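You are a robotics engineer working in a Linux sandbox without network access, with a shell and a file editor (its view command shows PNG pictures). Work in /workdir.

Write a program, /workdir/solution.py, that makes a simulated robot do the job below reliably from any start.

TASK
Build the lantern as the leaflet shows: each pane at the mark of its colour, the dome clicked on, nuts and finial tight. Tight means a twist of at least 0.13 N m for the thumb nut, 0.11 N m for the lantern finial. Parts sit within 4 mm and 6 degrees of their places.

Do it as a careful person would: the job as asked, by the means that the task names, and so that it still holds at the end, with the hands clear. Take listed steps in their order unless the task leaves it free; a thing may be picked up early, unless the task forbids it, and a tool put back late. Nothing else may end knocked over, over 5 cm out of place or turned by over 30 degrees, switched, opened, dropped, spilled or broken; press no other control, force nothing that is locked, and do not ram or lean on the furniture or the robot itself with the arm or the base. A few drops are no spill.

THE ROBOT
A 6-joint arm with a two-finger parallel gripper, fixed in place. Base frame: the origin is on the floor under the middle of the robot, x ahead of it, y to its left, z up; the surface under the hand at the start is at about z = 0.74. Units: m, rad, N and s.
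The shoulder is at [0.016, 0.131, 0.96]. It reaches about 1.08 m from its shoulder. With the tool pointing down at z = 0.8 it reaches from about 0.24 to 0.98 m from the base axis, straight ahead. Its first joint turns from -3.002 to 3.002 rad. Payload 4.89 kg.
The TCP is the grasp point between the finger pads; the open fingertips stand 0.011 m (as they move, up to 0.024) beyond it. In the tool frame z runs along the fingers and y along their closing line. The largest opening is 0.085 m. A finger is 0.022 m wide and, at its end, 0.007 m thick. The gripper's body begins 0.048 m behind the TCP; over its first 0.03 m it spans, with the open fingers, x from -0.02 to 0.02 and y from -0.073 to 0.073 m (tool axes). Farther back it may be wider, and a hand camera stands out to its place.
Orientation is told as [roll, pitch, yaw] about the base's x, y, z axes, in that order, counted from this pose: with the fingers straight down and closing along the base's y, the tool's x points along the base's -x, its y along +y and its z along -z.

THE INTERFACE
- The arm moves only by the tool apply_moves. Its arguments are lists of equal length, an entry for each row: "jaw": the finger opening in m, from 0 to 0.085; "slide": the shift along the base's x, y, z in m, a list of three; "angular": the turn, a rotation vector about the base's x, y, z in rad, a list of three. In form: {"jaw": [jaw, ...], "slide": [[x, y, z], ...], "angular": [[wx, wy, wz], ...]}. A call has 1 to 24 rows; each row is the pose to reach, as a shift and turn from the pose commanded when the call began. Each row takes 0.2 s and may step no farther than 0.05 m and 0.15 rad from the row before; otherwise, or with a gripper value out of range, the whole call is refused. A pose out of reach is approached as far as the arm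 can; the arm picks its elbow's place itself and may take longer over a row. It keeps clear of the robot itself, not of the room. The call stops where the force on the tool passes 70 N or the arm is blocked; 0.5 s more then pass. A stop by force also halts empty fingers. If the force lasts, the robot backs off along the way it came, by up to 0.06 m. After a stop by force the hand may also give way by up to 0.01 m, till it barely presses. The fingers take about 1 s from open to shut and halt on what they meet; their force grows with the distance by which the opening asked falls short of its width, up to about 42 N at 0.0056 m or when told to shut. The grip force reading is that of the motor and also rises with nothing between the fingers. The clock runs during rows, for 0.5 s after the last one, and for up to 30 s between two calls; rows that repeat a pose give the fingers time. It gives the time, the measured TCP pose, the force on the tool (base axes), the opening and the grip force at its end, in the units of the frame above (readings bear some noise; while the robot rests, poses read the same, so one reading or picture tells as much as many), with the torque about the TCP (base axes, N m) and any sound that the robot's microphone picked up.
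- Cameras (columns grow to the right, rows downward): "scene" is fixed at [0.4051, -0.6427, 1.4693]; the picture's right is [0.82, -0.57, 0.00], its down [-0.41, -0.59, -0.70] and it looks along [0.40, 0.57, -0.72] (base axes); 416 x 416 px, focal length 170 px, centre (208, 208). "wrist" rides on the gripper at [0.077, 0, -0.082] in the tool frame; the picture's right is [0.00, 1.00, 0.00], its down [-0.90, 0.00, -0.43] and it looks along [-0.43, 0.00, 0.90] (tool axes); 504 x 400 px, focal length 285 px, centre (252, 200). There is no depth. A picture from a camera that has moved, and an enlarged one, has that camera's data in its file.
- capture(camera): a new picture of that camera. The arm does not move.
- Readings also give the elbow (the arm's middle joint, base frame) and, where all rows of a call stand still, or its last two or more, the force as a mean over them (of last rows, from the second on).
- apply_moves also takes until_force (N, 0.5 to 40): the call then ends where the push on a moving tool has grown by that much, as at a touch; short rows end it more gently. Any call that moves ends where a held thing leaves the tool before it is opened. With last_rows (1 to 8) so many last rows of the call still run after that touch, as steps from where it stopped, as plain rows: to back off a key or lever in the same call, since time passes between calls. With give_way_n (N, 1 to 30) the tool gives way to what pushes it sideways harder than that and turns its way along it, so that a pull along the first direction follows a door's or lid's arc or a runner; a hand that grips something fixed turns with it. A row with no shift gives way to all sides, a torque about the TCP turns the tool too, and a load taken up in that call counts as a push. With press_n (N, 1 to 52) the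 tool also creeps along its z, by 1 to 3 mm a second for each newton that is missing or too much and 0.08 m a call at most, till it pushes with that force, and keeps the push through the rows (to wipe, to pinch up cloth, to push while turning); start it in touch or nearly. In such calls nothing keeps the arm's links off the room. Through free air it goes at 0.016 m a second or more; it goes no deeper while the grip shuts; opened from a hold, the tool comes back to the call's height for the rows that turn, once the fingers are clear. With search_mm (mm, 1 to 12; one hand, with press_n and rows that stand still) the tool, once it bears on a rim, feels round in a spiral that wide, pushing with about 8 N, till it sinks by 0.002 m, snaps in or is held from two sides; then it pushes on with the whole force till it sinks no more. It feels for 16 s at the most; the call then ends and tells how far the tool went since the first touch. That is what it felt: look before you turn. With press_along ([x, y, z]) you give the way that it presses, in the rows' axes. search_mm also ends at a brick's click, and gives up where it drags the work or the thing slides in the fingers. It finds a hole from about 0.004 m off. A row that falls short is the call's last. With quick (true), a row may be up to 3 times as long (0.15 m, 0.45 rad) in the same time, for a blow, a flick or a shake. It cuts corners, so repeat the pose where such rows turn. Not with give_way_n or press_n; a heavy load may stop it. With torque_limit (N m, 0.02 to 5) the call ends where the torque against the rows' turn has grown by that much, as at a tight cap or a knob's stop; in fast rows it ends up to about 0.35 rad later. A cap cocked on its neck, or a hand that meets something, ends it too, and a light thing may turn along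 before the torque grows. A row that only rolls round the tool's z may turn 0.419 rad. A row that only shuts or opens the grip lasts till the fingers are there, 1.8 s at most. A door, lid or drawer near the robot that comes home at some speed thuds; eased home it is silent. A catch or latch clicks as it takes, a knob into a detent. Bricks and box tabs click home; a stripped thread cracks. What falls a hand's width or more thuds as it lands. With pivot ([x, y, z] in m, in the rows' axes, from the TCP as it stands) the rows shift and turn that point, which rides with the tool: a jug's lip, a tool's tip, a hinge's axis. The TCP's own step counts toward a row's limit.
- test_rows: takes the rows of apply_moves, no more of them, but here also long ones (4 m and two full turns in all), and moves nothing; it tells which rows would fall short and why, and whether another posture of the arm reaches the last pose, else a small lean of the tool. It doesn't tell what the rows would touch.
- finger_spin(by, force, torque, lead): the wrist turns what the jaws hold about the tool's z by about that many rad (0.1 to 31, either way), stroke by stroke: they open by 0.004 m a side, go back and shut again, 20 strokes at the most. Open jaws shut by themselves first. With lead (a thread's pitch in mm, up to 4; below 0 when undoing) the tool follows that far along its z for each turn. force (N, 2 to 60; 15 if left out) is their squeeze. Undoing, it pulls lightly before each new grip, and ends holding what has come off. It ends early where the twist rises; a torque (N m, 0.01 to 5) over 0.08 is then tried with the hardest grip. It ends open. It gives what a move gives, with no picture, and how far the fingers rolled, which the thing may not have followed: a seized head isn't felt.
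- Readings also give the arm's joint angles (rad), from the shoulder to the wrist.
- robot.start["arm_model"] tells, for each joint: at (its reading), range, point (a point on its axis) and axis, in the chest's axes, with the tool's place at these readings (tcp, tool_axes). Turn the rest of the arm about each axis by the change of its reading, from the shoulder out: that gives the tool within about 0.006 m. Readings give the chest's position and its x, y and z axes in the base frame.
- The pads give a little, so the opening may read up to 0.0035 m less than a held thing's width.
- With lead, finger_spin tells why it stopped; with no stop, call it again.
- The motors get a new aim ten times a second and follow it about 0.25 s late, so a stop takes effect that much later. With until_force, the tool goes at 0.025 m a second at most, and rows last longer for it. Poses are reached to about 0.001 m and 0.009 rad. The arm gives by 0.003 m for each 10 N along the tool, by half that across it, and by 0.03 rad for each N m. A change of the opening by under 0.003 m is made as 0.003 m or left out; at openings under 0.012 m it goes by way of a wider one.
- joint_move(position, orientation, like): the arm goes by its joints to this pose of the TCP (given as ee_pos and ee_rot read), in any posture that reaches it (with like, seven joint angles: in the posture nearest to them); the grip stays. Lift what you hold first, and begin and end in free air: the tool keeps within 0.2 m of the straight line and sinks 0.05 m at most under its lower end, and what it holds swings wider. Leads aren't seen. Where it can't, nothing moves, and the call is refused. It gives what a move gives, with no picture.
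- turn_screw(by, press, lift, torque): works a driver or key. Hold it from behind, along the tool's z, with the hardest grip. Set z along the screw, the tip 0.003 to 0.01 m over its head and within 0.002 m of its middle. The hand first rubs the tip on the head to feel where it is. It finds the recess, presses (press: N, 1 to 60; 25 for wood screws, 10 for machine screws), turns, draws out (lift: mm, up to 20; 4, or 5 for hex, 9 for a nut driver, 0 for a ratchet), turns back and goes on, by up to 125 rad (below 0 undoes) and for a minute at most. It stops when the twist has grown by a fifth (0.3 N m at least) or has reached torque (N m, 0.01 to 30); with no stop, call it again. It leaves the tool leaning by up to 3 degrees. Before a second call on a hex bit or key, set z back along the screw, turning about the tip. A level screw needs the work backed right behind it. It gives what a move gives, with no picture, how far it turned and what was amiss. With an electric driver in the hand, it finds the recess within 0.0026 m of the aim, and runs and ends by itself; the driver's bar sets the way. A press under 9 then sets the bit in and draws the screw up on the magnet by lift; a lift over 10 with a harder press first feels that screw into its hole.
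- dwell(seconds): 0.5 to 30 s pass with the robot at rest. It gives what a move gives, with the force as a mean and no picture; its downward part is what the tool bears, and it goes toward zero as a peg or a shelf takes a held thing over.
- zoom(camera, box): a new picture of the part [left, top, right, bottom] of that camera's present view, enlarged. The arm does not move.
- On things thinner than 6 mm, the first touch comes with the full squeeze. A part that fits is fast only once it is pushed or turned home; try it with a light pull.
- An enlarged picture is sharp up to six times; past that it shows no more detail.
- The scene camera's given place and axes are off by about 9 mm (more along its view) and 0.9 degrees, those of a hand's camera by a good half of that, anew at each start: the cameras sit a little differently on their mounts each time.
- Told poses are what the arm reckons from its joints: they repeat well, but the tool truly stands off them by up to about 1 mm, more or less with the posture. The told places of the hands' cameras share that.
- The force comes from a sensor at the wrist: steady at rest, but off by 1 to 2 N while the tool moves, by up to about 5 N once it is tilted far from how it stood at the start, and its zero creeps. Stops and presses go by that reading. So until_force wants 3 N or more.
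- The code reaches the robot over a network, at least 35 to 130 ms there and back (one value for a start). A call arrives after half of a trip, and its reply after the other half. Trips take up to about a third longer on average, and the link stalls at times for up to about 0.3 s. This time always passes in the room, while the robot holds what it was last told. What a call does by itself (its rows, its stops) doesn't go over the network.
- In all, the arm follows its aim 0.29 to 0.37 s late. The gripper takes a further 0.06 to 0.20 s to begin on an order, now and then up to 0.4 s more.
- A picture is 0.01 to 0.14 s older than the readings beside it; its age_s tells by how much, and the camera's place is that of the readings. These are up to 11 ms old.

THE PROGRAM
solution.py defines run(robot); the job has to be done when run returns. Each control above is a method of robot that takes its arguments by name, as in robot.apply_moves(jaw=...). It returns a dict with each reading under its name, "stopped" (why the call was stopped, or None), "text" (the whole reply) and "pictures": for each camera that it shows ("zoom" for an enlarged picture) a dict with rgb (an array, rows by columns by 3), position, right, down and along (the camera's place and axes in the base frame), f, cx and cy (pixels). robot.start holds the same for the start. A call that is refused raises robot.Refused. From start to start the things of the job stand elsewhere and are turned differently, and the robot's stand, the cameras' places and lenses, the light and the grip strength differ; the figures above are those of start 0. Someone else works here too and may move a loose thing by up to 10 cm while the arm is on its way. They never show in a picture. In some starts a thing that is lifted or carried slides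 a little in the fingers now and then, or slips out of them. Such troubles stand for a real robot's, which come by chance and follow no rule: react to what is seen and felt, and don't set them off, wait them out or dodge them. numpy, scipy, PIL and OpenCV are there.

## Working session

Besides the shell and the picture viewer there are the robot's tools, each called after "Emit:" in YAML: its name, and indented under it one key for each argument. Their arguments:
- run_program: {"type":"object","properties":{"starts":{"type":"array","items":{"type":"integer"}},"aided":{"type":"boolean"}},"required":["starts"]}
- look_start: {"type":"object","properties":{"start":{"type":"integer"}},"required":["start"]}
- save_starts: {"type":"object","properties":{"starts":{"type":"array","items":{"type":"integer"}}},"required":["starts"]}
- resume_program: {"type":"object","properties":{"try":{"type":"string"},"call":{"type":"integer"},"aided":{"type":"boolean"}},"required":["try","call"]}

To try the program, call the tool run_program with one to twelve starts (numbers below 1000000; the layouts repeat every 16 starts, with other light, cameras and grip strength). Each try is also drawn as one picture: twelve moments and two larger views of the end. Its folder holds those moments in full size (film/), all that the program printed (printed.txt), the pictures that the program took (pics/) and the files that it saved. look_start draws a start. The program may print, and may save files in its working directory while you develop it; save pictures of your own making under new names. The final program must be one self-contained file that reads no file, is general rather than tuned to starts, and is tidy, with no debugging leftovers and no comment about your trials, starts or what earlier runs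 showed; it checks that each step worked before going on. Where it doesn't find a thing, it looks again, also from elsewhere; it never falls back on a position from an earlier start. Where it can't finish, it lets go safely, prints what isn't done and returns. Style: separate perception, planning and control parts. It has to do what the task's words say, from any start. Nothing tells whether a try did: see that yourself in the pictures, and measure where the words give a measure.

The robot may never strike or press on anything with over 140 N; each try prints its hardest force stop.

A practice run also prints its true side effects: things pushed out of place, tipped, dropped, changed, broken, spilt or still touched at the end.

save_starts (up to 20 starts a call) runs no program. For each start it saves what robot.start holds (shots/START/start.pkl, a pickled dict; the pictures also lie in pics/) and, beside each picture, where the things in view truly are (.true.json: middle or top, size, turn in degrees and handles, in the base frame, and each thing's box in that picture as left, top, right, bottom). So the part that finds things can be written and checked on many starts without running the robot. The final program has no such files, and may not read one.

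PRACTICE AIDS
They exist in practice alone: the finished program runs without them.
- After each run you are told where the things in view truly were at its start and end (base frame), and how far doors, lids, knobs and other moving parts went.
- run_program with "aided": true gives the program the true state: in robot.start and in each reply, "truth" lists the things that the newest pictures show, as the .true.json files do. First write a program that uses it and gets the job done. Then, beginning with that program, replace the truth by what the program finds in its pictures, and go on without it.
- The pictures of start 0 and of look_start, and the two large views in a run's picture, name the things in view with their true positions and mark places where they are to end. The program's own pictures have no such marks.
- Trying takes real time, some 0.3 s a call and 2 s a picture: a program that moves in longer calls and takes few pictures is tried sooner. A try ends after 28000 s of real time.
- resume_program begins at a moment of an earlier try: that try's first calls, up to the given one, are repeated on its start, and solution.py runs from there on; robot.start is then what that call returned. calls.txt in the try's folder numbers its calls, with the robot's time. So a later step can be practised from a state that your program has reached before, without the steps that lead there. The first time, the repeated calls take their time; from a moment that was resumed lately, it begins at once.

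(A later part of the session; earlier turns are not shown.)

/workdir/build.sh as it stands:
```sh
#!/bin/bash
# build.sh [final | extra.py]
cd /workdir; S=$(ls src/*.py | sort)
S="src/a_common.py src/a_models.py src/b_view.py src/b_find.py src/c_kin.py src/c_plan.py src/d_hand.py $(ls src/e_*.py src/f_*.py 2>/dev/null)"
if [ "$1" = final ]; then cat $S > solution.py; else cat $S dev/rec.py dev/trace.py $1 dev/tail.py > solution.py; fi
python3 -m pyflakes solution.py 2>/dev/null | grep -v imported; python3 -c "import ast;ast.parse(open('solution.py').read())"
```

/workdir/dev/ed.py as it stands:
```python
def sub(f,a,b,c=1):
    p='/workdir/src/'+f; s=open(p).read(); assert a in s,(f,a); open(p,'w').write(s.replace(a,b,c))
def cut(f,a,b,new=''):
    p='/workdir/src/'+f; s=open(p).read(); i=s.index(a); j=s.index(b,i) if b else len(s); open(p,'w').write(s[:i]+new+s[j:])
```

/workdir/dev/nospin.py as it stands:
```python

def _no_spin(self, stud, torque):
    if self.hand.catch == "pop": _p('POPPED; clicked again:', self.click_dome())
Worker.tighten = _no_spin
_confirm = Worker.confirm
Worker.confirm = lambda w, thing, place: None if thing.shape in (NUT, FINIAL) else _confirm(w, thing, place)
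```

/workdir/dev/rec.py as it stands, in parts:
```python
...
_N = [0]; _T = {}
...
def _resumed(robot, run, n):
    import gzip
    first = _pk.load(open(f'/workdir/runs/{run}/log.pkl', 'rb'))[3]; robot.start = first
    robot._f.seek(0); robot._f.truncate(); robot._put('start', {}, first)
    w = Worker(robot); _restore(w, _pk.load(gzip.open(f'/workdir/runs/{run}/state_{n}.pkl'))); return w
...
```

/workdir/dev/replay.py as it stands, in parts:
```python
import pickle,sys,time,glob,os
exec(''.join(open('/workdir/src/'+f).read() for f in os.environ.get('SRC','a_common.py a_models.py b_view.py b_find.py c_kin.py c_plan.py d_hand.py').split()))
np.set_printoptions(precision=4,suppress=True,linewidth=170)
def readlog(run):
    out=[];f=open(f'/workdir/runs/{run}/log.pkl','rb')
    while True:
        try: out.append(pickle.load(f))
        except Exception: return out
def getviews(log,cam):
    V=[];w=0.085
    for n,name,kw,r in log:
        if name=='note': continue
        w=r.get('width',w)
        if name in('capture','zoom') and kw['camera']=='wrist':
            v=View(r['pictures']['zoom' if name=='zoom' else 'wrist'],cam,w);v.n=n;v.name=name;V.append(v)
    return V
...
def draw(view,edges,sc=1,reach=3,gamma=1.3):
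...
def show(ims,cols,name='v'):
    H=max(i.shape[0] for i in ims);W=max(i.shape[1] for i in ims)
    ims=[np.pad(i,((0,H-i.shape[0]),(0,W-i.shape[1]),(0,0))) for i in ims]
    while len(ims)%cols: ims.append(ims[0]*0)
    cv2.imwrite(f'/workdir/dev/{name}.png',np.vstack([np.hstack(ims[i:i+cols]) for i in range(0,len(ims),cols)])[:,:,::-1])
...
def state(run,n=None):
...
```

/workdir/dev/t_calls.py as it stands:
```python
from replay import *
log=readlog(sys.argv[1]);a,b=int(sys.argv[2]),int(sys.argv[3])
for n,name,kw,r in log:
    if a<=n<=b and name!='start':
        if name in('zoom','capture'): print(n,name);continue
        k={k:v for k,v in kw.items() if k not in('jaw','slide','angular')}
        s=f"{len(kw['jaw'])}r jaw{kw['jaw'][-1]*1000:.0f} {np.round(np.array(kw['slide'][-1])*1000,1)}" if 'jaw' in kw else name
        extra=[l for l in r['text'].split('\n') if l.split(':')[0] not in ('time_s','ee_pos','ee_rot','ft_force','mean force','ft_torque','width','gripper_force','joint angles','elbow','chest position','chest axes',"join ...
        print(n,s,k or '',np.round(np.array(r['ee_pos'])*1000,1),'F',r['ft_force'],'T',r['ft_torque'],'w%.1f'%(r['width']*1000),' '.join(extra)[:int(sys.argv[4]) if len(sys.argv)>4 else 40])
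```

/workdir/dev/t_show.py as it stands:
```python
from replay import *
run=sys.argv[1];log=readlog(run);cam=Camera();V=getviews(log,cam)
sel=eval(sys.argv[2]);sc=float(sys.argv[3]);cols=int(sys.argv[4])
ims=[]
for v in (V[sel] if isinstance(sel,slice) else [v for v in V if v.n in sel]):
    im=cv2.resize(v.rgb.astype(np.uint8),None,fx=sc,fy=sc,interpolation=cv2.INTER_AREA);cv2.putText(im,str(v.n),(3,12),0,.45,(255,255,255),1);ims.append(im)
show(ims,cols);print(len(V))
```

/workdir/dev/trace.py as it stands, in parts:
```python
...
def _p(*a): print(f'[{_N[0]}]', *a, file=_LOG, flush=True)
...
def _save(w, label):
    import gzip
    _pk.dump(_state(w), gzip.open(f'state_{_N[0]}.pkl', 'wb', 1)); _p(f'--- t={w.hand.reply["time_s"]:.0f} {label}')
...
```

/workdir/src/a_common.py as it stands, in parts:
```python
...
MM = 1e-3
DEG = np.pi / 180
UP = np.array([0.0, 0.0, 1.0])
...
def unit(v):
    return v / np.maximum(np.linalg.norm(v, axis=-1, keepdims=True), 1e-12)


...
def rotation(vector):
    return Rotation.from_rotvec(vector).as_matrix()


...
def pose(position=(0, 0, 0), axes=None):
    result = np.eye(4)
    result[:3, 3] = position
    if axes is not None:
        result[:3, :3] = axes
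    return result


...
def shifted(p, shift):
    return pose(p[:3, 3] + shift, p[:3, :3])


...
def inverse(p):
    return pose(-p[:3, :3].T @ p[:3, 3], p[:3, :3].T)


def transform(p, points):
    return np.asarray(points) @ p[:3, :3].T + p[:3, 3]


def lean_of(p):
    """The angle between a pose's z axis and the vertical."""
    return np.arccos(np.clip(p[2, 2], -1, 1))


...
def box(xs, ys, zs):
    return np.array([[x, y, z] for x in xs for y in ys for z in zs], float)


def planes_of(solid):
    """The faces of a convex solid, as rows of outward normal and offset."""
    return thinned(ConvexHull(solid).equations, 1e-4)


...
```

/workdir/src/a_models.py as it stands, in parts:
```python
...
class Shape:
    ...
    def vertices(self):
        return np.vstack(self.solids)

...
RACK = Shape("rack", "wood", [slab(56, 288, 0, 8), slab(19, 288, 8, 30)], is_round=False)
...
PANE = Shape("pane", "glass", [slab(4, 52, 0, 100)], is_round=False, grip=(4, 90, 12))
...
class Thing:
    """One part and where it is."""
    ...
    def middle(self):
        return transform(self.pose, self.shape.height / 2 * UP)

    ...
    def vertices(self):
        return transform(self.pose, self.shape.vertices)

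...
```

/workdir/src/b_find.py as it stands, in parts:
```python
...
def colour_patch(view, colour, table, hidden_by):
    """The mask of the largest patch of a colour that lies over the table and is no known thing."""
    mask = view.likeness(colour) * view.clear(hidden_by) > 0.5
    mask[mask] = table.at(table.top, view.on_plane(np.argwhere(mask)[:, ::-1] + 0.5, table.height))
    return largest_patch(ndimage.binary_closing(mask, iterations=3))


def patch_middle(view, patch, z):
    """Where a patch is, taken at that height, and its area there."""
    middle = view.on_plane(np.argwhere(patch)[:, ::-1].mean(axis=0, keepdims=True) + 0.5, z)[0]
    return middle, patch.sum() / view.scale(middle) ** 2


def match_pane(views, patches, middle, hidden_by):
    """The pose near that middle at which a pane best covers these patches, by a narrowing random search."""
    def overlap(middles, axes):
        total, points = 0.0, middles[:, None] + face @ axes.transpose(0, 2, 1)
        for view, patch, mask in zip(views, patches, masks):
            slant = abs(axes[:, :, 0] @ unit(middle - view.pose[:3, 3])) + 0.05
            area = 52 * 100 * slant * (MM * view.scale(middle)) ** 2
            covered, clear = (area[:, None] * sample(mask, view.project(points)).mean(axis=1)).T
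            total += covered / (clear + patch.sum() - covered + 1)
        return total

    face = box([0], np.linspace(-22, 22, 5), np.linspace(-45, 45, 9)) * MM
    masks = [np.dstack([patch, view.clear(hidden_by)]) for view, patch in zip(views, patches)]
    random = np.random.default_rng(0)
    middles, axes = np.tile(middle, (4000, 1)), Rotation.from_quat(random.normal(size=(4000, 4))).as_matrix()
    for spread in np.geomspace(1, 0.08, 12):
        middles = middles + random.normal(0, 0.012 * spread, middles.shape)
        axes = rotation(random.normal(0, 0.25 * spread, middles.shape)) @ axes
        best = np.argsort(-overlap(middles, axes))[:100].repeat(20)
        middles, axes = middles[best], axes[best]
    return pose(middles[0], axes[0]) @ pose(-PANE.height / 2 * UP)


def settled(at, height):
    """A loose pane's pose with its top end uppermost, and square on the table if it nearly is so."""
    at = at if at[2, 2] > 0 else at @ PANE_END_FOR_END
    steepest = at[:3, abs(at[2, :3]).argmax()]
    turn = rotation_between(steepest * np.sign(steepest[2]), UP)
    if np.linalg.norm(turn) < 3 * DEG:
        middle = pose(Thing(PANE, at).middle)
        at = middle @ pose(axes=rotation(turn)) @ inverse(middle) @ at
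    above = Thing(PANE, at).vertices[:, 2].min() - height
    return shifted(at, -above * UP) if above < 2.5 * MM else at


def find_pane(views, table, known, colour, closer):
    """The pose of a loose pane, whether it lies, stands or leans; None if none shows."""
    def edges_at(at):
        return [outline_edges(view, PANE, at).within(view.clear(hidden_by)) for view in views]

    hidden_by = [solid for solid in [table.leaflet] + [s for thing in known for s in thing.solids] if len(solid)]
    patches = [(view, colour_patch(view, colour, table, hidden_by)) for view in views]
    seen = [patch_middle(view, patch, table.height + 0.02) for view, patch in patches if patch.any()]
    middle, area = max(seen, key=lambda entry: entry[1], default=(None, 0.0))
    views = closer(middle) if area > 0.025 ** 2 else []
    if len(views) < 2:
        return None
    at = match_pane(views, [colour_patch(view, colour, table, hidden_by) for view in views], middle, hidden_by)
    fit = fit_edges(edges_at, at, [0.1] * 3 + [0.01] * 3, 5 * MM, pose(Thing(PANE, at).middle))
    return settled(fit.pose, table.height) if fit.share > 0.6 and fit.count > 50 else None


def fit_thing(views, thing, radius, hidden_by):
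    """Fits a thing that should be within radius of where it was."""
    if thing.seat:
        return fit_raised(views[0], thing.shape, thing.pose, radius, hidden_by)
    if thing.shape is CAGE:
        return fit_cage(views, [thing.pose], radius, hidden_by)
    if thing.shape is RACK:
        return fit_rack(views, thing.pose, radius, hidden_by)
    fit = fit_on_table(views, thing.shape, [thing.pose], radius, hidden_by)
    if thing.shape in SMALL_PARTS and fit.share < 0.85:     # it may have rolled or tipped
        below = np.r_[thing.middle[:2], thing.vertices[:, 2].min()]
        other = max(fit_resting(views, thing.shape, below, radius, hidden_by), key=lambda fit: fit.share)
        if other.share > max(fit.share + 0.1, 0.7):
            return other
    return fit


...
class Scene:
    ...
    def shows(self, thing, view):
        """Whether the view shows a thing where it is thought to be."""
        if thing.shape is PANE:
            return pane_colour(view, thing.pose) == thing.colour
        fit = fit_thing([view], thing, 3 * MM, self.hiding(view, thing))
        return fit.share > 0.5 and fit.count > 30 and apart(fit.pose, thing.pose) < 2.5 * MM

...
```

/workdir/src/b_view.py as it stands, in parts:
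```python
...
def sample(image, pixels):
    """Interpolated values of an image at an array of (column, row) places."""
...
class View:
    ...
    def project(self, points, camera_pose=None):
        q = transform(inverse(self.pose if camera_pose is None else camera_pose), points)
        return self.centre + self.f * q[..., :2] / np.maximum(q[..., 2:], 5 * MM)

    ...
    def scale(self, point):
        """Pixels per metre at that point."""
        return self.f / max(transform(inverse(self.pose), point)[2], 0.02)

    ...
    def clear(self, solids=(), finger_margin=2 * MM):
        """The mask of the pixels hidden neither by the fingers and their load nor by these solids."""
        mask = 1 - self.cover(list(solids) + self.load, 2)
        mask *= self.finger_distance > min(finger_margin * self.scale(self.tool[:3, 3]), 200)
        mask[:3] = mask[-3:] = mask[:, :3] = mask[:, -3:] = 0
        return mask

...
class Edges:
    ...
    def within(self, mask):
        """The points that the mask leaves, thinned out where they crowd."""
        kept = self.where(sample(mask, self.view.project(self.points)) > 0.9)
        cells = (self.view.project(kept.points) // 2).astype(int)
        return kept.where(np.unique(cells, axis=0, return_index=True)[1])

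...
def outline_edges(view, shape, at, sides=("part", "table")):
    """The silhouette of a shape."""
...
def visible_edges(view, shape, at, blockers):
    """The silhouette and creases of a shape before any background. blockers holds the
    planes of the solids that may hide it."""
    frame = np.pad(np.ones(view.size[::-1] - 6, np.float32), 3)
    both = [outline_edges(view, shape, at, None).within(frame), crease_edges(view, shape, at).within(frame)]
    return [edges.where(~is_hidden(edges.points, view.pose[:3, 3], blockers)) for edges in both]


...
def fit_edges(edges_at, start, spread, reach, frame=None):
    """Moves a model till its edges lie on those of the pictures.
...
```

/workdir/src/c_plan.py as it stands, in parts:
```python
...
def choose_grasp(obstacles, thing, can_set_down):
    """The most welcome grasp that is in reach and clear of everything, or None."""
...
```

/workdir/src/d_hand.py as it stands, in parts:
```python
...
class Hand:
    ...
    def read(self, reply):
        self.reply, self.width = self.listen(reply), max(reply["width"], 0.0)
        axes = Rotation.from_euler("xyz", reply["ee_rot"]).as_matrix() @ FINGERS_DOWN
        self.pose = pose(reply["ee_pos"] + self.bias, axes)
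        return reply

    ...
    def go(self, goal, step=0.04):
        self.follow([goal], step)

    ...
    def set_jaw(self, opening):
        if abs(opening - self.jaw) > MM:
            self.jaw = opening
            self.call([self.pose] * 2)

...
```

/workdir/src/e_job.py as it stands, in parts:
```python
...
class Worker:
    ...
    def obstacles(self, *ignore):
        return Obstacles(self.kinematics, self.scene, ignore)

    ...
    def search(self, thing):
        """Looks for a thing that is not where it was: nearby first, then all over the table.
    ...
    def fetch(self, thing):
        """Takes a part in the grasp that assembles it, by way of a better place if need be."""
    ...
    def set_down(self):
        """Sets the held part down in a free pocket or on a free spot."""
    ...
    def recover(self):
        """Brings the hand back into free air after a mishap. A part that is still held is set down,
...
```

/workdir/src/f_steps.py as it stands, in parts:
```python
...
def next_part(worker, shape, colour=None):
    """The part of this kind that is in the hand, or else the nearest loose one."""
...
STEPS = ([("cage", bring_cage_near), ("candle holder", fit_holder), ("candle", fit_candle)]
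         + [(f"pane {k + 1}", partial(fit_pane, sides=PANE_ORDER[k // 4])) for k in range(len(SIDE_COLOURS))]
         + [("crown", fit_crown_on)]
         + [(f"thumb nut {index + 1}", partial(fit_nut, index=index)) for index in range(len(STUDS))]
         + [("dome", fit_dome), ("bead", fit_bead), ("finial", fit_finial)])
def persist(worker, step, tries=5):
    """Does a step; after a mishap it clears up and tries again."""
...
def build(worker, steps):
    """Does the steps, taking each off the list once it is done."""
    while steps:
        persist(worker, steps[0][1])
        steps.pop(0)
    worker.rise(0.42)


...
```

```bash
cd /workdir && cat runs/042_start93/trace.txt | cut -c1-170 | head -60
```

```text
[265] --- t=516 [(9, 'pane 7')]
[265]   grasp red pane [0.602 0.603 0.747] lean 0 w 4
[268]   refit rack [-0.3  0.   0. ] r[0. 0. 0.] 1.00 101
[273]      true-held [ 1.5 -0.6 -0.5] tilt 0 yaw -0.3
[274] TROUBLE a part slipped out of the fingers
[277]   shows red pane True
[278]   grasp red pane [0.601 0.603 0.747] lean 0 w 4
[281]   refit rack [-0.1  0.   0. ] r[0. 0. 0.] 1.00 105
[287]      true-held [ 0.6 -1.3 -0.3] tilt 0 yaw 0.4
[290]   refit cage [0.1 0.2 0. ] r[ 0.   0.  -0.1] 0.81 170
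[291]      true-held [-0.4  0.  -0. ] tilt 0 yaw 0.3
[296]   lower 0.4 [ 0.1 -1.3  1.1]
[300]   shows red pane True
[300] --- t=586 [(10, 'pane 8')]
[300]   grasp blue pane [0.602 0.747 0.747] lean 15 w 4
[303]   refit rack [ 0.2 -2.1  0. ] r[ 0.  0. -0.] 1.00 179
[308]      true-held [-0.6 -1.3 -0.4] tilt 0 yaw -0.5
[309] TROUBLE a part slipped out of the fingers
[312]   shows blue pane True
[313]   grasp blue pane [0.603 0.745 0.747] lean 15 w 4
[316]   refit rack [ 0.1 -0.   0. ] r[ 0.  0. -0.] 1.00 180
[321]      true-held [-1.3 -0.9 -0.5] tilt 0 yaw -0.2
[324]   refit rack [-0.3  0.6  0. ] r[ 0.  0. -0.] 0.99 126
[325]      true-held [-0.9 -0.7 -0.2] tilt 0 yaw 0.5
[329]   lower -0.1 [ 1.  -0.3  1.1]
[331]   grasp blue pane [0.501 0.498 0.747] lean 0 w 4
[334]   refit rack [0.  1.2 0. ] r[ 0.   0.  -0.1] 0.92 76
[339]      true-held [-0.3 -1.  -1.4] tilt 0 yaw -0.3
[343]   refit cage [-0.  0.  0.] r[ 0.  0. -0.] 0.90 170
[344]      true-held [-1.1  0.7 -1.3] tilt 0 yaw 0.2
[348]   lower -0.9 [-0.3 -0.3  1.3]
[352]   shows blue pane True
[353] --- t=688 end
[353] END
```

```bash
cd /workdir/dev && cat > x7.py <<'EOF'

def run(robot):
    now = robot.start
    worker = _resumed(robot, '041_start93', 265); scene = worker.scene; hand = worker.hand
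    pane = next_part(worker, PANE, 'red')
    g = choose_grasp(worker.obstacles(pane), pane, None)
    worker.grasp, worker.taken_from = g, pane.seat
    scene.held, scene.hold, pane.seat = pane, inverse(g.tool), None
    hand.read(now); hand.jaw = 0.0; _N[0] = 274
    worker.recover(); _save(worker, 'recovered')
    build(worker, STEPS[9:10]); _save(worker, 'end')
EOF
cd .. && ./build.sh dev/nospin.py\ dev/x7.py
```

```text
(no output)
```

Emit:
resume_program:
  try: "041_start93"
  call: 274
  aided: true

```text
start 93: the program ran to its end; ended at 593 s after 30 calls; force stops 0; side effects: none; picture: runs/043_start93/film.png
truly, at the start (base frame, m): lantern cage middle [0.643, 0.366, 0.807], turned -89.0 degrees; lantern pane middle [0.467, 0.71, 0.798], turned 9.0 degrees; lantern pane middle [0.479, 0.639, 0.798], turned 9.0 degrees; lantern pane middle [0.49, 0.568, 0.798], turned 9.0 degrees; lantern pane middle [0.502, 0.497, 0.798], turned 9.0 degrees; lantern pane middle [0.604, 0.745, 0.798], turned -1.0 degrees; lantern pane middle [0.603, 0.673, 0.798], turned -1.0 degrees; lantern pane middle [0.603, 0.601, 0.798], turned -1.0 degrees; lantern pane middle [0.602, 0.529, 0.798], turned -1.0 degrees; candle holder middle [0.702, 0.623, 0.774], turned 125.0 degrees; short candle middle [0.505, 0.318, 0.769], turned 33.0 degrees; lantern crown middle [0.39, 0.173, 0.75], turned -4.0 degrees; lantern bead middle [0.822, -0.046, 0.752], turned -161.0 degrees; thumb nut middle [0.556, 0.025, 0.751], turned 109.0 degrees; thumb nut middle [0.497, 0.012, 0.751], turned -166.0 degrees; thumb nut middle [0.596, -0.035, 0.751], turned -107.0 degrees
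truly, at the end (base frame, m): lantern cage middle [0.643, 0.365, 0.807], turned -90.0 degrees; lantern pane middle [0.695, 0.313, 0.81], turned -45.0 degrees; lantern pane middle [0.643, 0.44, 0.81], turned -90.0 degrees; lantern pane middle [0.59, 0.313, 0.81], turned -135.0 degrees; lantern pane middle [0.568, 0.366, 0.81], turned 0.0 degrees; lantern pane middle [0.604, 0.745, 0.798], turned -1.0 degrees; lantern pane middle [0.717, 0.365, 0.81], turned 0.0 degrees; lantern pane middle [0.642, 0.29, 0.81], turned -90.0 degrees; lantern pane middle [0.589, 0.418, 0.81], turned -45.0 degrees; candle holder middle [0.643, 0.366, 0.794], turned 96.0 degrees; short candle middle [0.642, 0.365, 0.839], turned 33.0 degrees; lantern crown middle [0.39, 0.173, 0.75], turned -4.0 degrees; lantern bead middle [0.822, -0.046, 0.752], turned -161.0 degrees; lantern dome middle [0.804, 0.135, 0.804], turned -16.0 degrees
```

```bash
cd /workdir && cat runs/043_start93/trace.txt | cut -c1-170 | head -60
```

```text
[265]   grasp red pane [0.602 0.603 0.747] lean 0 w 4
[277]   refit rack [-0.4  0.6  0. ] r[0. 0. 0.] 0.94 82
[278]      true-held [ 1.4 -0.7 -0.7] tilt 0 yaw 0.1
[281]   lower 0.3 [-0.1 -0.3  1.1]
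[284] --- t=552 recovered
[284] --- t=552 [(9, 'pane 7')]
[284]   grasp red pane [0.501 0.498 0.747] lean 0 w 4
[287]   refit rack [0.1 0.8 0. ] r[ 0.   0.  -0.2] 0.98 80
[292]      true-held [ 3.3 -1.  -0.6] tilt 0 yaw -0.3
[295]   refit cage [-0.2  0.1  0. ] r[ 0.   0.  -0.1] 0.81 170
[296]      true-held [1.1 0.2 5.8] tilt 0 yaw 0.3
[299]   lower 6.8 [ 0.7 -0.8  1.1]
[303]   shows red pane True
[304] --- t=593 end
[304] END
```

```bash
cd /workdir/dev && cat > x8.py <<'EOF'

def _true_pane(p):
    c = [t for t in _T['now'] if t['name'].endswith('pane')]
    return [(t['centre'], t['tilt'], t['yaw']) for t in sorted(c, key=lambda t: np.linalg.norm(t['centre'] - p))[:1]]
def _drops(worker, colour, trials):
    scene, hand = worker.scene, worker.hand
    for along, across, up, tilt, yaw in trials:
        _save(worker, f'drop {along, across, up, tilt, yaw}')
        pane = next_part(worker, PANE, colour); worker.fetch(pane)
        at = hand.pose @ scene.hold
        to = at @ pose(np.array([across, along, up]) * MM, rotation([tilt * DEG, 0, yaw * DEG]))
        to = shifted(to, UP * max(0, at[2, 3] - Thing(PANE, to).vertices[:, 2].min()))
        hand.go(shifted(hand.pose, (to[2, 3] - at[2, 3]) * UP)); hand.go(to @ inverse(scene.hold), 0.02)
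        hand.set_jaw(0.03); hand.go(shifted(hand.pose, 0.06 * UP)); hand.set_jaw(0.0)
        def again(w):
            p = next_part(w, PANE, colour); w.fetch(p); w.set_down()
        try:
            try: worker.recover()
            except Trouble: pass
            _p('  TRUE', _true_pane(pane.middle), 'belief', pane.middle.round(3), round(lean_of(pane.pose) / DEG))
            persist(worker, again, 3); _p('RECOVERED')
        except Trouble as e:
            _p('FAILED', e); _save(worker, 'failed'); return
def run(robot):
    worker = _resumed(robot, '041_start93', 265)
    _drops(worker, 'red', [(25, 0, 0, 0, 0), (-20, 0, 0, 10, 0), (0, 7, 0, 0, 0), (10, -15, 0, 0, 15), (0, 0, 10, 0, 30)])
    _save(worker, 'end')
EOF
cd .. && ./build.sh dev/nospin.py\ dev/x8.py
```

```text
(no output)
```

Emit:
resume_program:
  try: "041_start93"
  call: 265
  aided: true

```text
start 93: the program ran to its end; ended at 888 s after 192 calls; force stops 0; side effects: none; picture: runs/044_start93/film.png
truly, at the start (base frame, m): lantern cage middle [0.643, 0.366, 0.807], turned -89.0 degrees; lantern pane middle [0.467, 0.71, 0.798], turned 9.0 degrees; lantern pane middle [0.479, 0.639, 0.798], turned 9.0 degrees; lantern pane middle [0.49, 0.568, 0.798], turned 9.0 degrees; lantern pane middle [0.502, 0.497, 0.798], turned 9.0 degrees; lantern pane middle [0.604, 0.745, 0.798], turned -1.0 degrees; lantern pane middle [0.603, 0.673, 0.798], turned -1.0 degrees; lantern pane middle [0.603, 0.601, 0.798], turned -1.0 degrees; lantern pane middle [0.602, 0.529, 0.798], turned -1.0 degrees; candle holder middle [0.702, 0.623, 0.774], turned 125.0 degrees; short candle middle [0.505, 0.318, 0.769], turned 33.0 degrees; lantern crown middle [0.39, 0.173, 0.75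], turned -4.0 degrees; lantern bead middle [0.822, -0.046, 0.752], turned -161.0 degrees; thumb nut middle [0.556, 0.025, 0.751], turned 109.0 degrees; thumb nut middle [0.497, 0.012, 0.751], turned -166.0 degrees; thumb nut middle [0.596, -0.035, 0.751], turned -107.0 degrees
truly, at the end (base frame, m): lantern cage middle [0.643, 0.366, 0.807], turned -89.0 degrees; lantern pane middle [0.696, 0.314, 0.81], turned -44.0 degrees; lantern pane middle [0.642, 0.44, 0.81], turned -89.0 degrees; lantern pane middle [0.591, 0.313, 0.81], turned -134.0 degrees; lantern pane middle [0.569, 0.366, 0.81], turned 1.0 degrees; lantern pane middle [0.605, 0.745, 0.798], turned 1.0 degrees; lantern pane middle [0.718, 0.366, 0.81], turned 1.0 degrees; lantern pane middle [0.603, 0.583, 0.793], turned 1.0 degrees; candle holder middle [0.643, 0.366, 0.794], turned 96.0 degrees; short candle middle [0.643, 0.365, 0.839], turned 34.0 degrees; lantern crown middle [0.39, 0.173, 0.75], turned -4.0 degrees; lantern bead middle [0.822, -0.046, 0.752], turned -161.0 degrees; lantern dome middle [0.804, 0.135, 0.804], turned -16.0 degrees; pane holder middle [0.605, 0.637, 0.755], turned -89.0 degrees; pane holder middle [0.484, 0.604, 0.755], turned -81.0 degrees
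```

```bash
cd /workdir && grep -vE "refit|true-held" runs/044_start93/trace.txt | cut -c1-170 | head -90
```

```text
[265] --- t=516 drop (25, 0, 0, 0, 0)
[265]   grasp red pane [0.602 0.603 0.747] lean 0 w 4
[281]   shows red pane False
[283]   shows red pane False
[285]   shows red pane False
[285]   SEARCH red pane
[311]   found red pane [0.602 0.628 0.769] upright False
[311]   TRUE [([0.602, 0.583, 0.793], 64, -1.0)] belief [0.601 0.584 0.791] 64
[311] --- t=602 []
[311]   grasp red pane [0.602 0.628 0.769] lean 65 w 4
[318]   SEARCH red pane
[345]   found red pane [0.603 0.627 0.767] upright False
[345]   grasp red pane [0.603 0.627 0.767] lean 65 w 4
[352]   SEARCH red pane
[379]   found red pane [0.602 0.628 0.769] upright False
[379]   grasp red pane [0.602 0.628 0.769] lean 65 w 4
[386]   SEARCH red pane
[413]   found red pane [0.604 0.627 0.766] upright False
[413]   grasp red pane [0.604 0.627 0.766] lean 65 w 4
[420]   SEARCH red pane
[447]   found red pane [0.587 0.631 0.774] upright False
[447] TROUBLE the red pane does not stay put
[447]   grasp red pane [0.587 0.631 0.774] lean 75 w 52
[455] TROUBLE the red pane is not between the fingers
[457] TROUBLE the arm stopped short (None)
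[457] FAILED the arm stopped short (None)
[457] --- t=888 failed
[457] --- t=888 end
[457] END
```

```bash
cd /workdir/dev && python3 t_calls.py 044_start93 447 457 200; python3 - <<'EOF'
from replay import *
for e in readlog('044_start93'):
    if e[0] in (191,192,455,456,457) and e[1]=='apply_moves': print(e[0],e[3]['joint angles'],e[3]['ee_rot'],e[3]['text'][-300:])
EOF
python3 t_show.py 044_start93 "[300,302,304,306,308,310,311,314,316,318,436,438,440,442,444,446,447,450]" 0.65 6
```

```text
447 zoom
448 2r jaw59 [0. 0. 0.]  [ 530.8  602.9 1009.1] F [-0.1, 0.5, -0.5] T [-0.11, -0.08, -0.05] w59.7 
449 21r jaw59 [  15.7  -26.2 -175.9]  [546.7 576.3 833.1] F [2.5, 1.5, -1.4] T [-0.14, 0.01, -0.19] w59.7 
450 zoom
451 4r jaw59 [10.1 -2.2 -7.5]  [557.  574.4 825.6] F [2.2, 1.5, -1.6] T [-0.15, -0.02, -0.19] w59.2 
452 2r jaw59 [-0.6 -0.   0. ]  [556.  574.5 825.5] F [2.1, 1.5, -1.4] T [-0.15, -0.01, -0.19] w59.7 
453 10r jaw59 [ 25.3   0.3 -19.9] {'until_force': 6.0} [581.4 574.4 805.5] F [2.4, 1.3, -1.5] T [-0.13, 0.01, -0.17] w59.2 
454 4r jaw59 [-0.1  0.4  0.1]  [581.3 574.5 805.6] F [2.2, 1.2, -1.4] T [-0.12, -0.01, -0.16] w59.2 
455 2r jaw0 [0. 0. 0.]  [581.5 578.9 819. ] F [5.1, 9.4, 20.8] T [0.38, -0.22, -0.27] w21.5 
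456 2r jaw32 [0. 0. 0.]  [580.1 579.8 821.9] F [2.7, 1.4, -1.7] T [-0.12, -0.01, -0.18] w31.3 
457 9r jaw32 [  0.    0.  177.8]  [581.1 574.9 983.9] F [2.6, 1.2, -2.0] T [-0.12, -0.04, -0.2] w31.3 
455 [0.843, 0.927, 0.0, 1.58, 3.236, 2.18, -1.325] [-0.888, 0.255, 1.808] : 0.0215
gripper_force: 27.5
joint angles: [0.843, 0.927, 0.0, 1.58, 3.236, 2.18, -1.325]
elbow: [0.2808, 0.258, 1.2149]
joints allow a turn about the tool's z of: [4.363, -1.571]
chest position: [-0.0002, -0.0003, 0.9599]
chest axes: [[1.0, 0.0, 0.0004], [0.0, 1.0, 0.0002], [-0.0004, -0.0002, 1.0]]
456 [0.846, 0.92, 0.0, 1.581, 3.227, 2.182, -1.309] [-0.888, 0.244, 1.799] 1, -0.18]
width: 0.0313
gripper_force: 0.0
joint angles: [0.846, 0.92, 0.0, 1.581, 3.227, 2.182, -1.309]
elbow: [0.2789, 0.258, 1.2182]
joints allow a turn about the tool's z of: [4.363, -1.745]
chest position: [0.0001, -0.0001, 0.9599]
chest axes: [[1.0, 0.0, 0.0], [0.0, 1.0, 0.0], [0.0, 0.0, 1.0]]
457 [0.84, 0.641, 0.0, 1.559, 2.902, 2.18, -1.333] [-0.864, 0.276, 1.817] 04, -0.2]
width: 0.0313
gripper_force: 0.1
joint angles: [0.84, 0.641, 0.0, 1.559, 2.902, 2.18, -1.333]
elbow: [0.2239, 0.1939, 1.3011]
joints allow a turn about the tool's z of: [4.363, -1.571]
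chest position: [0.0001, -0.0001, 0.9599]
chest axes: [[1.0, 0.0, 0.0], [0.0, 1.0, 0.0], [0.0, 0.0, 1.0]]
77
```

View /workdir/dev/v.png

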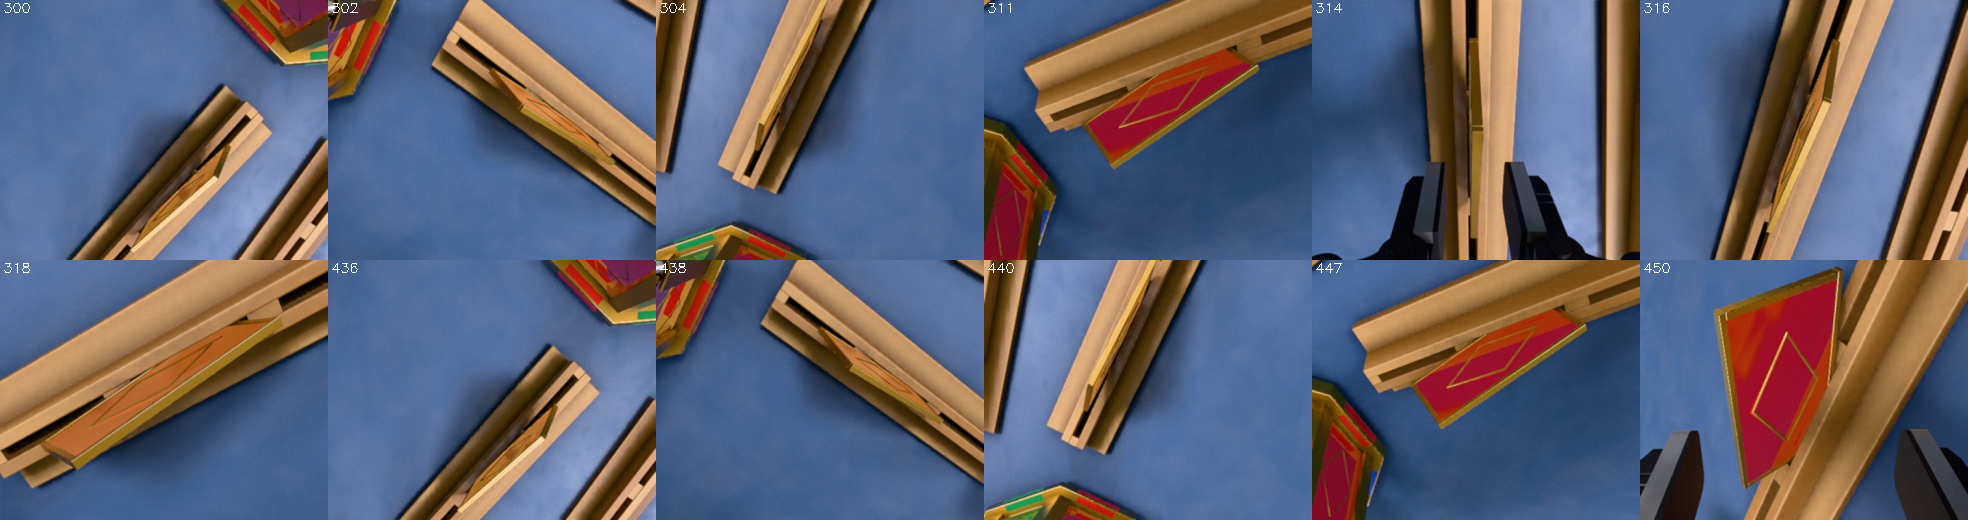

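```bash
cd /workdir/dev && python3 - <<'EOF'
from replay import *
log=readlog('044_start93')
print(log[0][3]['arm_model']['range'])
print([e[0] for e in log if e[1]=='zoom'])
EOF
python3 t_show.py 044_start93 "[423,425,427,429,431,434,436,438,440,442,445,447]" 0.65 6
```

```text
[[-2.96706, 2.96706], [-1.65806, 1.95477], [0.0, 0.0], [0.03491, 2.86234], [-1.15192, 4.76475], [-2.96706, 2.96706], [-3.05433, 3.05433]]
[281, 283, 285, 288, 290, 292, 294, 296, 298, 300, 302, 304, 307, 309, 311, 314, 316, 318, 322, 324, 326, 328, 330, 332, 334, 336, 338, 341, 343, 345, 348, 350, 352, 356, 358, 360, 362, 364, 366, 368, 370, 372, 375, 377, 379, 382, 384, 386, 390, 392, 394, 396, 398, 400, 402, 404, 406, 409, 411, 413, 416, 418, 420, 424, 426, 428, 430, 432, 434, 436, 438, 440, 443, 445, 447, 450]
77
```

View /workdir/dev/v.png

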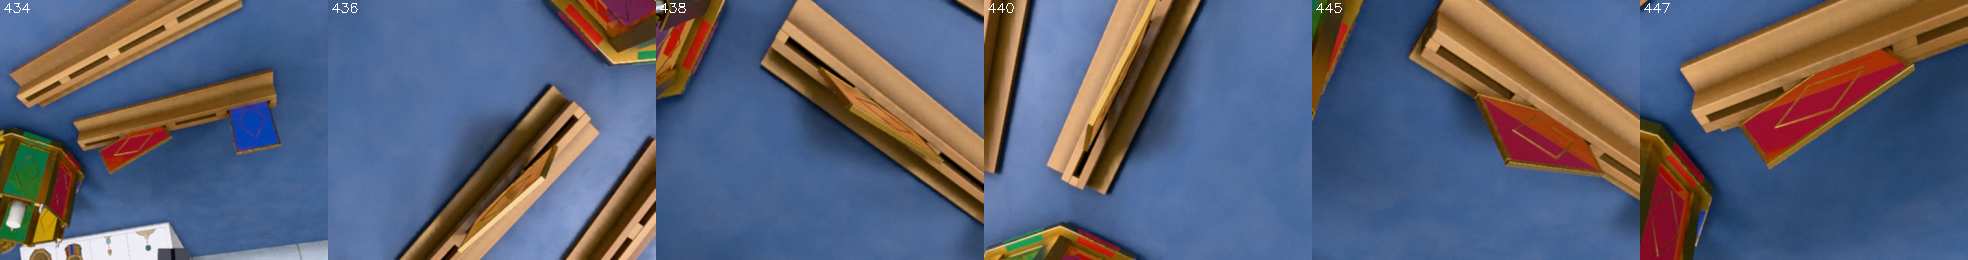

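```bash
cd /workdir/dev && cat > t26.py <<'EOF'
from replay import *
import replay
run='044_start93';log=readlog(run);cam,sc=state(run,311);V={v.n:v for v in getviews(log,cam)}
pane=[t for t in sc.things if t.shape is PANE and t.seat is None][0]
known=[t for t in sc.things if t is not pane];table=sc.floor
hid=[s for s in [table.leaflet]+[s for t in known for s in t.solids] if len(s)]
ims=[]
for S in ([300,302,304,307,309,311],[334,336,338,341,343,345],[368,370,372,375,377,379],[402,404,406,409,411,413],[436,438,440,443,445,447]):
    views=[V[n] for n in S];P=[colour_patch(v,'red',table,hid) for v in views]
    print([int(p.sum()) for p in P])
    at=match_pane(views,P,np.array([0.615,0.585,0.76]),hid);t=Thing(PANE,at);print(' match',t.middle,at[:3,0],at[:3,2])
    ea=lambda at:[outline_edges(v,PANE,at).within(v.clear(hid)) for v in views]
    f=fit_edges(ea,at,[.1]*3+[.01]*3,5*MM,pose(t.middle));print(' fit  ',Thing(PANE,f.pose).middle,f.pose[:3,0],f.pose[:3,2],round(f.share,2),f.count)
    bl=[planes_of(s) for t in known if np.linalg.norm(t.position-pane.position)<0.25 for s in t.solids]
    eb=lambda at:[visible_edges(v,PANE,at,bl)[0].within(v.clear()) for v in views]
    g=fit_edges(eb,f.pose,[.1]*3+[.01]*3,3*MM,pose(t.middle));print(' fit2 ',Thing(PANE,g.pose).middle,g.pose[:3,0],g.pose[:3,2],round(g.share,2),g.count)
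for v,p in zip(views,P):
    im=draw(v,eb(g.pose));im[p]=im[p]//2+np.array([0,100,0],np.uint8);ims.append(im)
show(ims,3)
EOF
python3 t26.py
```

```text
[0, 0, 0, 0, 4048, 8380]
 match [0.5916 0.5844 0.7869] [ 0.7068 -0.1748 -0.6855] [ 0.0666 -0.9482  0.3105]
 fit   [0.5866 0.5854 0.7957] [ 0.755  -0.1851 -0.6291] [ 0.0631 -0.9344  0.3506] 0.66 101
 fit2  [0.5867 0.5853 0.7958] [ 0.773  -0.1854 -0.6067] [ 0.058  -0.9316  0.3587] 0.37 364
[0, 0, 0, 0, 4117, 8214]
 match [0.5913 0.5841 0.7871] [ 0.5616 -0.3305 -0.7585] [-0.0049  0.9154 -0.4025]
 fit   [0.5872 0.5851 0.7948] [ 0.7932 -0.2461 -0.557 ] [-0.01    0.9093 -0.416 ] 0.55 120
 fit2  [0.5872 0.585  0.7959] [ 0.8401 -0.2445 -0.4842] [ 0.0103  0.8997 -0.4364] 0.47 398
[0, 0, 0, 0, 4123, 8114]
 match [0.5857 0.5841 0.7952] [-0.6234  0.115   0.7734] [-0.1291  0.9604 -0.2469]
 fit   [0.5839 0.5864 0.7984] [-0.6257  0.2135  0.7503] [-0.0766  0.9403 -0.3315] 0.3 96
 fit2  [0.5844 0.5862 0.7977] [-0.6384  0.2121  0.7399] [-0.0752  0.9395 -0.3343] 0.34 295
[0, 0, 0, 0, 4013, 8268]
 match [0.5944 0.5796 0.7857] [ 0.6138 -0.0934 -0.7839] [-0.1466  0.9622 -0.2295]
 fit   [0.5896 0.5832 0.7931] [ 0.4908 -0.1564 -0.8571] [-0.1357  0.958  -0.2525] 0.27 101
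 fit2  [0.5896 0.5829 0.7923] [ 0.5383 -0.1348 -0.8319] [-0.1407  0.9589 -0.2464] 0.33 309
[0, 0, 0, 0, 4092, 7979]
 match [0.5975 0.5805 0.7796] [ 0.7386 -0.3705 -0.5632] [ 0.0651  0.8707 -0.4874]
 fit   [0.5875 0.5851 0.7947] [ 0.8153 -0.2158 -0.5373] [-0.0219  0.9158 -0.401 ] 0.75 109
 fit2  [0.5873 0.5851 0.7955] [ 0.8459 -0.2256 -0.4832] [-0.0012  0.9053 -0.4248] 0.45 385
```

View /workdir/dev/v.png

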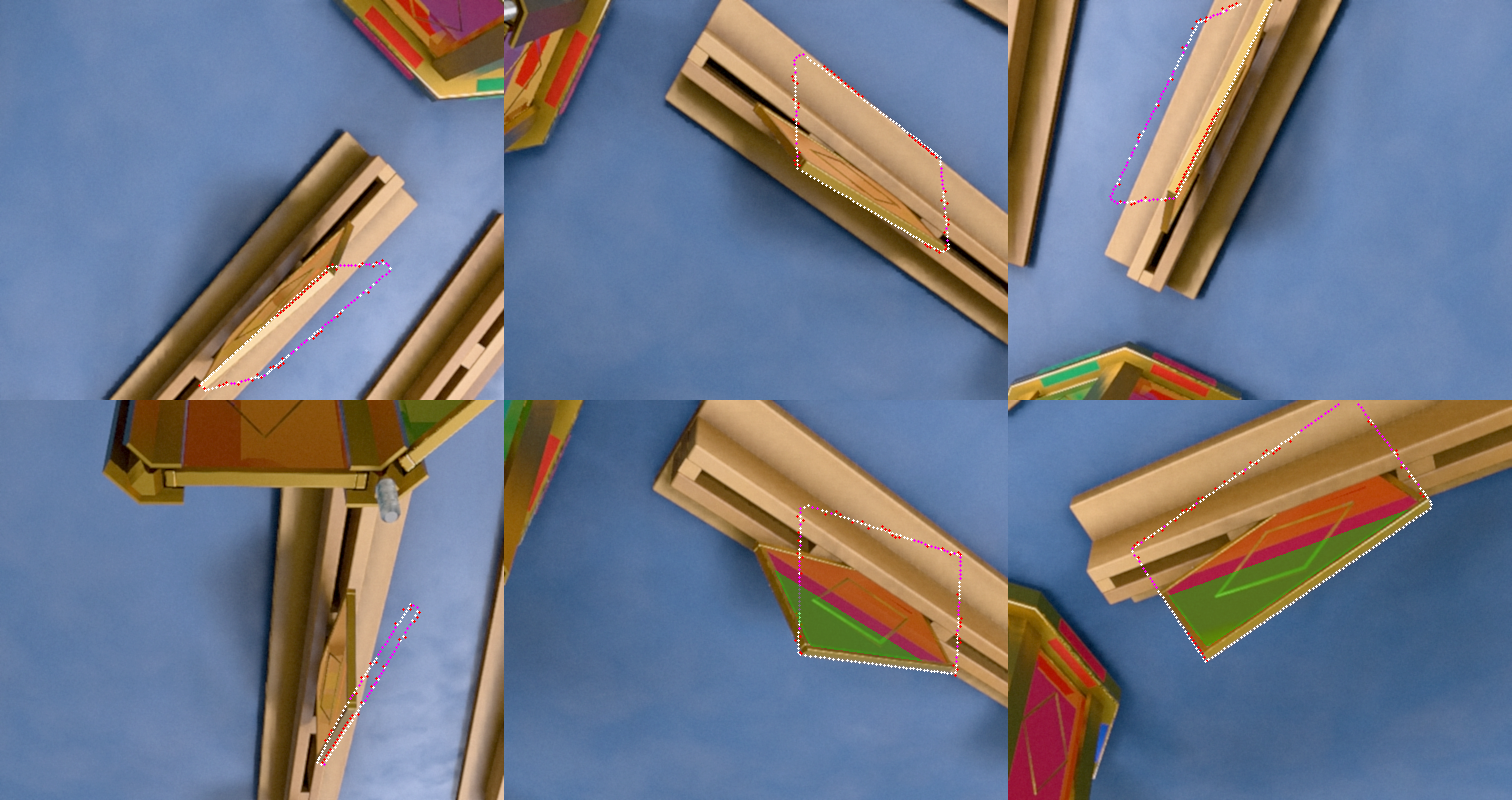

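```bash
cd /workdir/dev && grep -l "found .* pane" ../runs/*/trace.txt | while read f; do echo $f; grep -B1 -A1 "found .* pane" $f | cut -c1-120 | head -12; done; python3 - <<'EOF'
from ed import *
cut('b_find.py',"def match_pane(","def settled(",'''def match_pane(views, patches, start, turns, shifts, hidden_by):
    """The pose at which a pane best covers these patches, by a narrowing random search. It begins
    with the pane's middle at start, and turns and shifts it only about and along the marked axes."""
    def overlap():
        points, common, union = middles[:, None] + face @ axes.transpose(0, 2, 1), 0.0, 1.0
        for view, patch, mask in zip(views, patches, masks):
            slant = abs(axes[:, :, 0] @ unit(start[:3, 3] - view.pose[:3, 3])) + 0.05
            area = 52 * 100 * slant * (MM * view.scale(start[:3, 3])) ** 2
            covered, clear = (area[:, None] * sample(mask, view.project(points)).mean(axis=1)).T
            common, union = common + covered, union + clear + patch.sum() - covered
        return common / union

    def scatter(spread, marked):
        return random.normal(0, spread, middles.shape) * marked @ start[:3, :3].T

    face = box([0], np.linspace(-22, 22, 5), np.linspace(-45, 45, 9)) * MM
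    masks = [np.dstack([patch, view.clear(hidden_by)]) for view, patch in zip(views, patches)]
    random, middles = np.random.default_rng(0), np.tile(start[:3, 3], (4000, 1))
    axes = rotation(scatter(2.0, turns)) @ start[:3, :3]
    for spread in np.geomspace(1, 0.08, 12):
        middles = middles + scatter(0.012 * spread, shifts)
        axes = rotation(scatter(0.25 * spread, turns)) @ axes
        best = np.argsort(-overlap())[:100].repeat(20)
        middles, axes = middles[best], axes[best]
    return pose(middles[0], axes[0]) @ pose(-PANE.height / 2 * UP)


''')
cut('b_find.py',"def find_pane(","def fit_thing(",'''def fit_loose_pane(views, colour, table, known, middle, hidden_by):
    """Fits a pane near that middle: turned any way, or tipped over in the slot of a rack."""
    def against_table(at):
        return [outline_edges(view, PANE, at).within(view.clear(hidden_by)) for view in views]

    def all_round(at):
        return [visible_edges(view, PANE, at, blockers)[0].within(view.clear()) for view in views]

    near = [thing for thing in known if np.linalg.norm(thing.position - middle) < 0.3]
    blockers = [planes_of(solid) for thing in near for solid in thing.solids]
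    patches = [colour_patch(view, colour, table, hidden_by) for view in views]
    ways, fits = [(pose(middle), np.ones(3), np.ones(3))], []
    for rack in near:
        aside, along, above = transform(inverse(rack.pose), middle)
        if rack.shape is RACK and abs(aside) < 0.07:
            ways.append((rack.pose @ pose([0, along, above]), np.array([1, 0, 0]), np.array([0, 1, 1])))
    for start, turns, shifts in ways:
        at = match_pane(views, patches, start, turns, shifts, hidden_by)
        for edges_at, reach in ((against_table, 5 * MM), (all_round, 2 * MM)):
            fit = fit_edges(edges_at, at, np.r_[0.1 * turns + 0.01, 0.01 * shifts + 0.3 * MM], reach,
                            pose(Thing(PANE, at).middle, start[:3, :3]))
            at = fit.pose
        fits.append(fit)
    return max(fits, key=lambda fit: fit.share)


def find_pane(views, table, known, colour, closer):
    """The pose of a loose pane, whether it lies, stands or leans; None if none shows."""
    hidden_by = [solid for solid in [table.leaflet] + [s for thing in known for s in thing.solids] if len(solid)]
    patches = [(view, colour_patch(view, colour, table, hidden_by)) for view in views]
    seen = [patch_middle(view, patch, table.height + 0.03) for view, patch in patches if patch.any()]
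    middle, area = max(seen, key=lambda entry: entry[1], default=(None, 0.0))
    views = closer(middle) if area > 0.025 ** 2 else []
    if len(views) < 2:
        return None
    fit = fit_loose_pane(views, colour, table, known, middle, hidden_by)
    return settled(fit.pose, table.height) if fit.share > 0.6 and fit.count > 50 else None


''')
EOF
cat > t26.py <<'EOF'
from replay import *
import replay
run='044_start93';log=readlog(run);cam,sc=state(run,311);V={v.n:v for v in getviews(log,cam)}
pane=[t for t in sc.things if t.shape is PANE and t.seat is None][0]
known=[t for t in sc.things if t is not pane];table=sc.floor
hid=[s for s in [table.leaflet]+[s for t in known for s in t.solids] if len(s)]
_f=replay.fit_edges
def fe(ea,*a):
    f=_f(ea,*a);print('   ',ea.__name__,Thing(PANE,f.pose).middle,f.pose[:3,0].round(2),f.pose[:3,2].round(2),round(f.share,2),f.count);return f
replay.fit_edges=fe
for S in ([300,302,304,307,309,311],[334,336,338,341,343,345],[368,370,372,375,377,379],[402,404,406,409,411,413],[436,438,440,443,445,447]):
    views=[V[n] for n in S];t0=time.time()
    g=fit_loose_pane(views,'red',table,known,np.array([0.615,0.585,0.77]),hid);print(time.time()-t0)
bl=[planes_of(s) for t in known if np.linalg.norm(t.position-pane.position)<0.25 for s in t.solids]
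show([draw(v,[visible_edges(v,PANE,g.pose,bl)[0]]) for v in views],3)
EOF
python3 t26.py
```

```text
../runs/033_start55/trace.txt
[81]   find_pane (array([0.5091, 0.132 , 0.7417]), array([-1., -0.,  0.])) [([0.509, 0.132, 0.742], 90, 161.0)]
[81]   found blue pane [0.462 0.148 0.742] upright False
[81]   grasp blue pane [0.556 0.116 0.742] lean 60 w 52
--
[137]   find_pane (array([0.5484, 0.3103, 0.7655]), array([ 0.878, -0.004,  0.478])) [([0.548, 0.31, 0.764], 63, 161.0)]
[137]   found blue pane [0.507 0.325 0.742] upright False
[137]   grasp blue pane [0.507 0.325 0.742] lean 40 w 52
--
[201]   find_pane (array([0.3883, 0.4226, 0.7417]), array([ 1.,  0., -0.])) [([0.388, 0.422, 0.742], 90, -19.0)]
[201]   found red pane [0.341 0.438 0.742] upright False
[201]   grasp red pane [0.341 0.438 0.742] lean 60 w 52
--
../runs/034_start62/trace.txt
[83]   find_pane (array([0.2318, 0.4352, 0.7396]), array([ 1.,  0., -0.])) [([0.232, 0.436, 0.742], 90, 111.0)]
[83]   found blue pane [0.186 0.416 0.74 ] upright False
[83]   grasp blue pane [0.186 0.416 0.74 ] lean 90 w 52
--
[206]   find_pane (array([ 0.505 , -0.0544,  0.7396]), array([-1., -0., -0.])) [([0.506, -0.054, 0.742], 90, 41.0)]
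[206]   found red pane [ 0.538 -0.017  0.74 ] upright False
[206]   grasp red pane [ 0.538 -0.017  0.74 ] lean 65 w 52
--
[281]   find_pane (array([0.4566, 0.6602, 0.7396]), array([-1.,  0.,  0.])) [([0.457, 0.662, 0.742], 90, -38.0)]
[281]   found yellow pane [0.426 0.621 0.74 ] upright False
[281]   grasp yellow pane [0.426 0.621 0.74 ] lean 65 w 52
--
../runs/044_start93/trace.txt
[285]   SEARCH red pane
[311]   found red pane [0.602 0.628 0.769] upright False
[311]   TRUE [([0.602, 0.583, 0.793], 64, -1.0)] belief [0.601 0.584 0.791] 64
--
[318]   SEARCH red pane
[345]   found red pane [0.603 0.627 0.767] upright False
[345]   grasp red pane [0.603 0.627 0.767] lean 65 w 4
--
[352]   SEARCH red pane
[379]   found red pane [0.602 0.628 0.769] upright False
[379]   grasp red pane [0.602 0.628 0.769] lean 65 w 4
--
    against_table [0.5925 0.5817 0.7899] [ 0.82  0.   -0.57] [ 0.16 -0.96  0.22] 0.53 84
    all_round [0.5926 0.5818 0.7899] [ 0.82  0.01 -0.58] [ 0.16 -0.96  0.22] 0.34 342
    against_table [0.601  0.5836 0.7909] [ 1.   -0.02  0.  ] [-0.02 -0.9   0.44] 1.0 158
    all_round [0.6009 0.5837 0.7911] [ 1.   -0.01 -0.  ] [-0.01 -0.9   0.44] 0.91 621
1.0924994945526123
    against_table [0.6008 0.5826 0.7893] [-1.    0.04  0.06] [-0.01 -0.9   0.44] 0.87 137
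    all_round [0.6009 0.5835 0.7907] [-1.    0.01  0.  ] [-0.01 -0.9   0.44] 0.87 586
    against_table [0.6012 0.5832 0.7902] [ 1.   -0.03 -0.  ] [-0.02 -0.89  0.45] 0.99 156
    all_round [0.601  0.5837 0.7907] [ 1.   -0.01 -0.  ] [-0.01 -0.9   0.44] 0.88 596
1.0889828205108643
    against_table [0.591  0.5843 0.7934] [ 0.92 -0.19 -0.35] [-0.01 -0.9   0.44] 0.85 129
    all_round [0.591  0.5843 0.7938] [ 0.92 -0.18 -0.34] [-0.01 -0.9   0.44] 0.5 474
    against_table [0.601  0.5834 0.7908] [ 1.   -0.02  0.  ] [-0.02 -0.9   0.44] 1.0 158
    all_round [0.6009 0.5836 0.7908] [ 1.   -0.01 -0.  ] [-0.01 -0.9   0.44] 0.9 608
1.0876150131225586
    against_table [0.6033 0.576  0.7762] [ 0.78 -0.38 -0.5 ] [ 0.08  0.85 -0.52] 0.57 82
    all_round [0.6035 0.576  0.7762] [ 0.79 -0.38 -0.49] [ 0.08  0.85 -0.52] 0.42 279
    against_table [0.6012 0.5834 0.7905] [ 1.   -0.03 -0.  ] [-0.03 -0.89  0.45] 0.89 139
    all_round [0.601  0.5839 0.7908] [ 1.   -0.01 -0.  ] [-0.01 -0.9   0.44] 0.83 562
1.106285810470581
    against_table [0.6033 0.5762 0.7761] [-0.82  0.33  0.46] [-0.07 -0.86  0.51] 0.54 85
    all_round [0.6034 0.5762 0.7761] [-0.83  0.33  0.45] [-0.07 -0.86  0.5 ] 0.39 302
    against_table [0.6009 0.5834 0.7905] [ 1.   -0.02  0.  ] [-0.02 -0.9   0.44] 1.0 157
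    all_round [0.6008 0.5837 0.7907] [ 1.   -0.01 -0.  ] [-0.01 -0.9   0.44] 0.91 614
1.11018705368042
```

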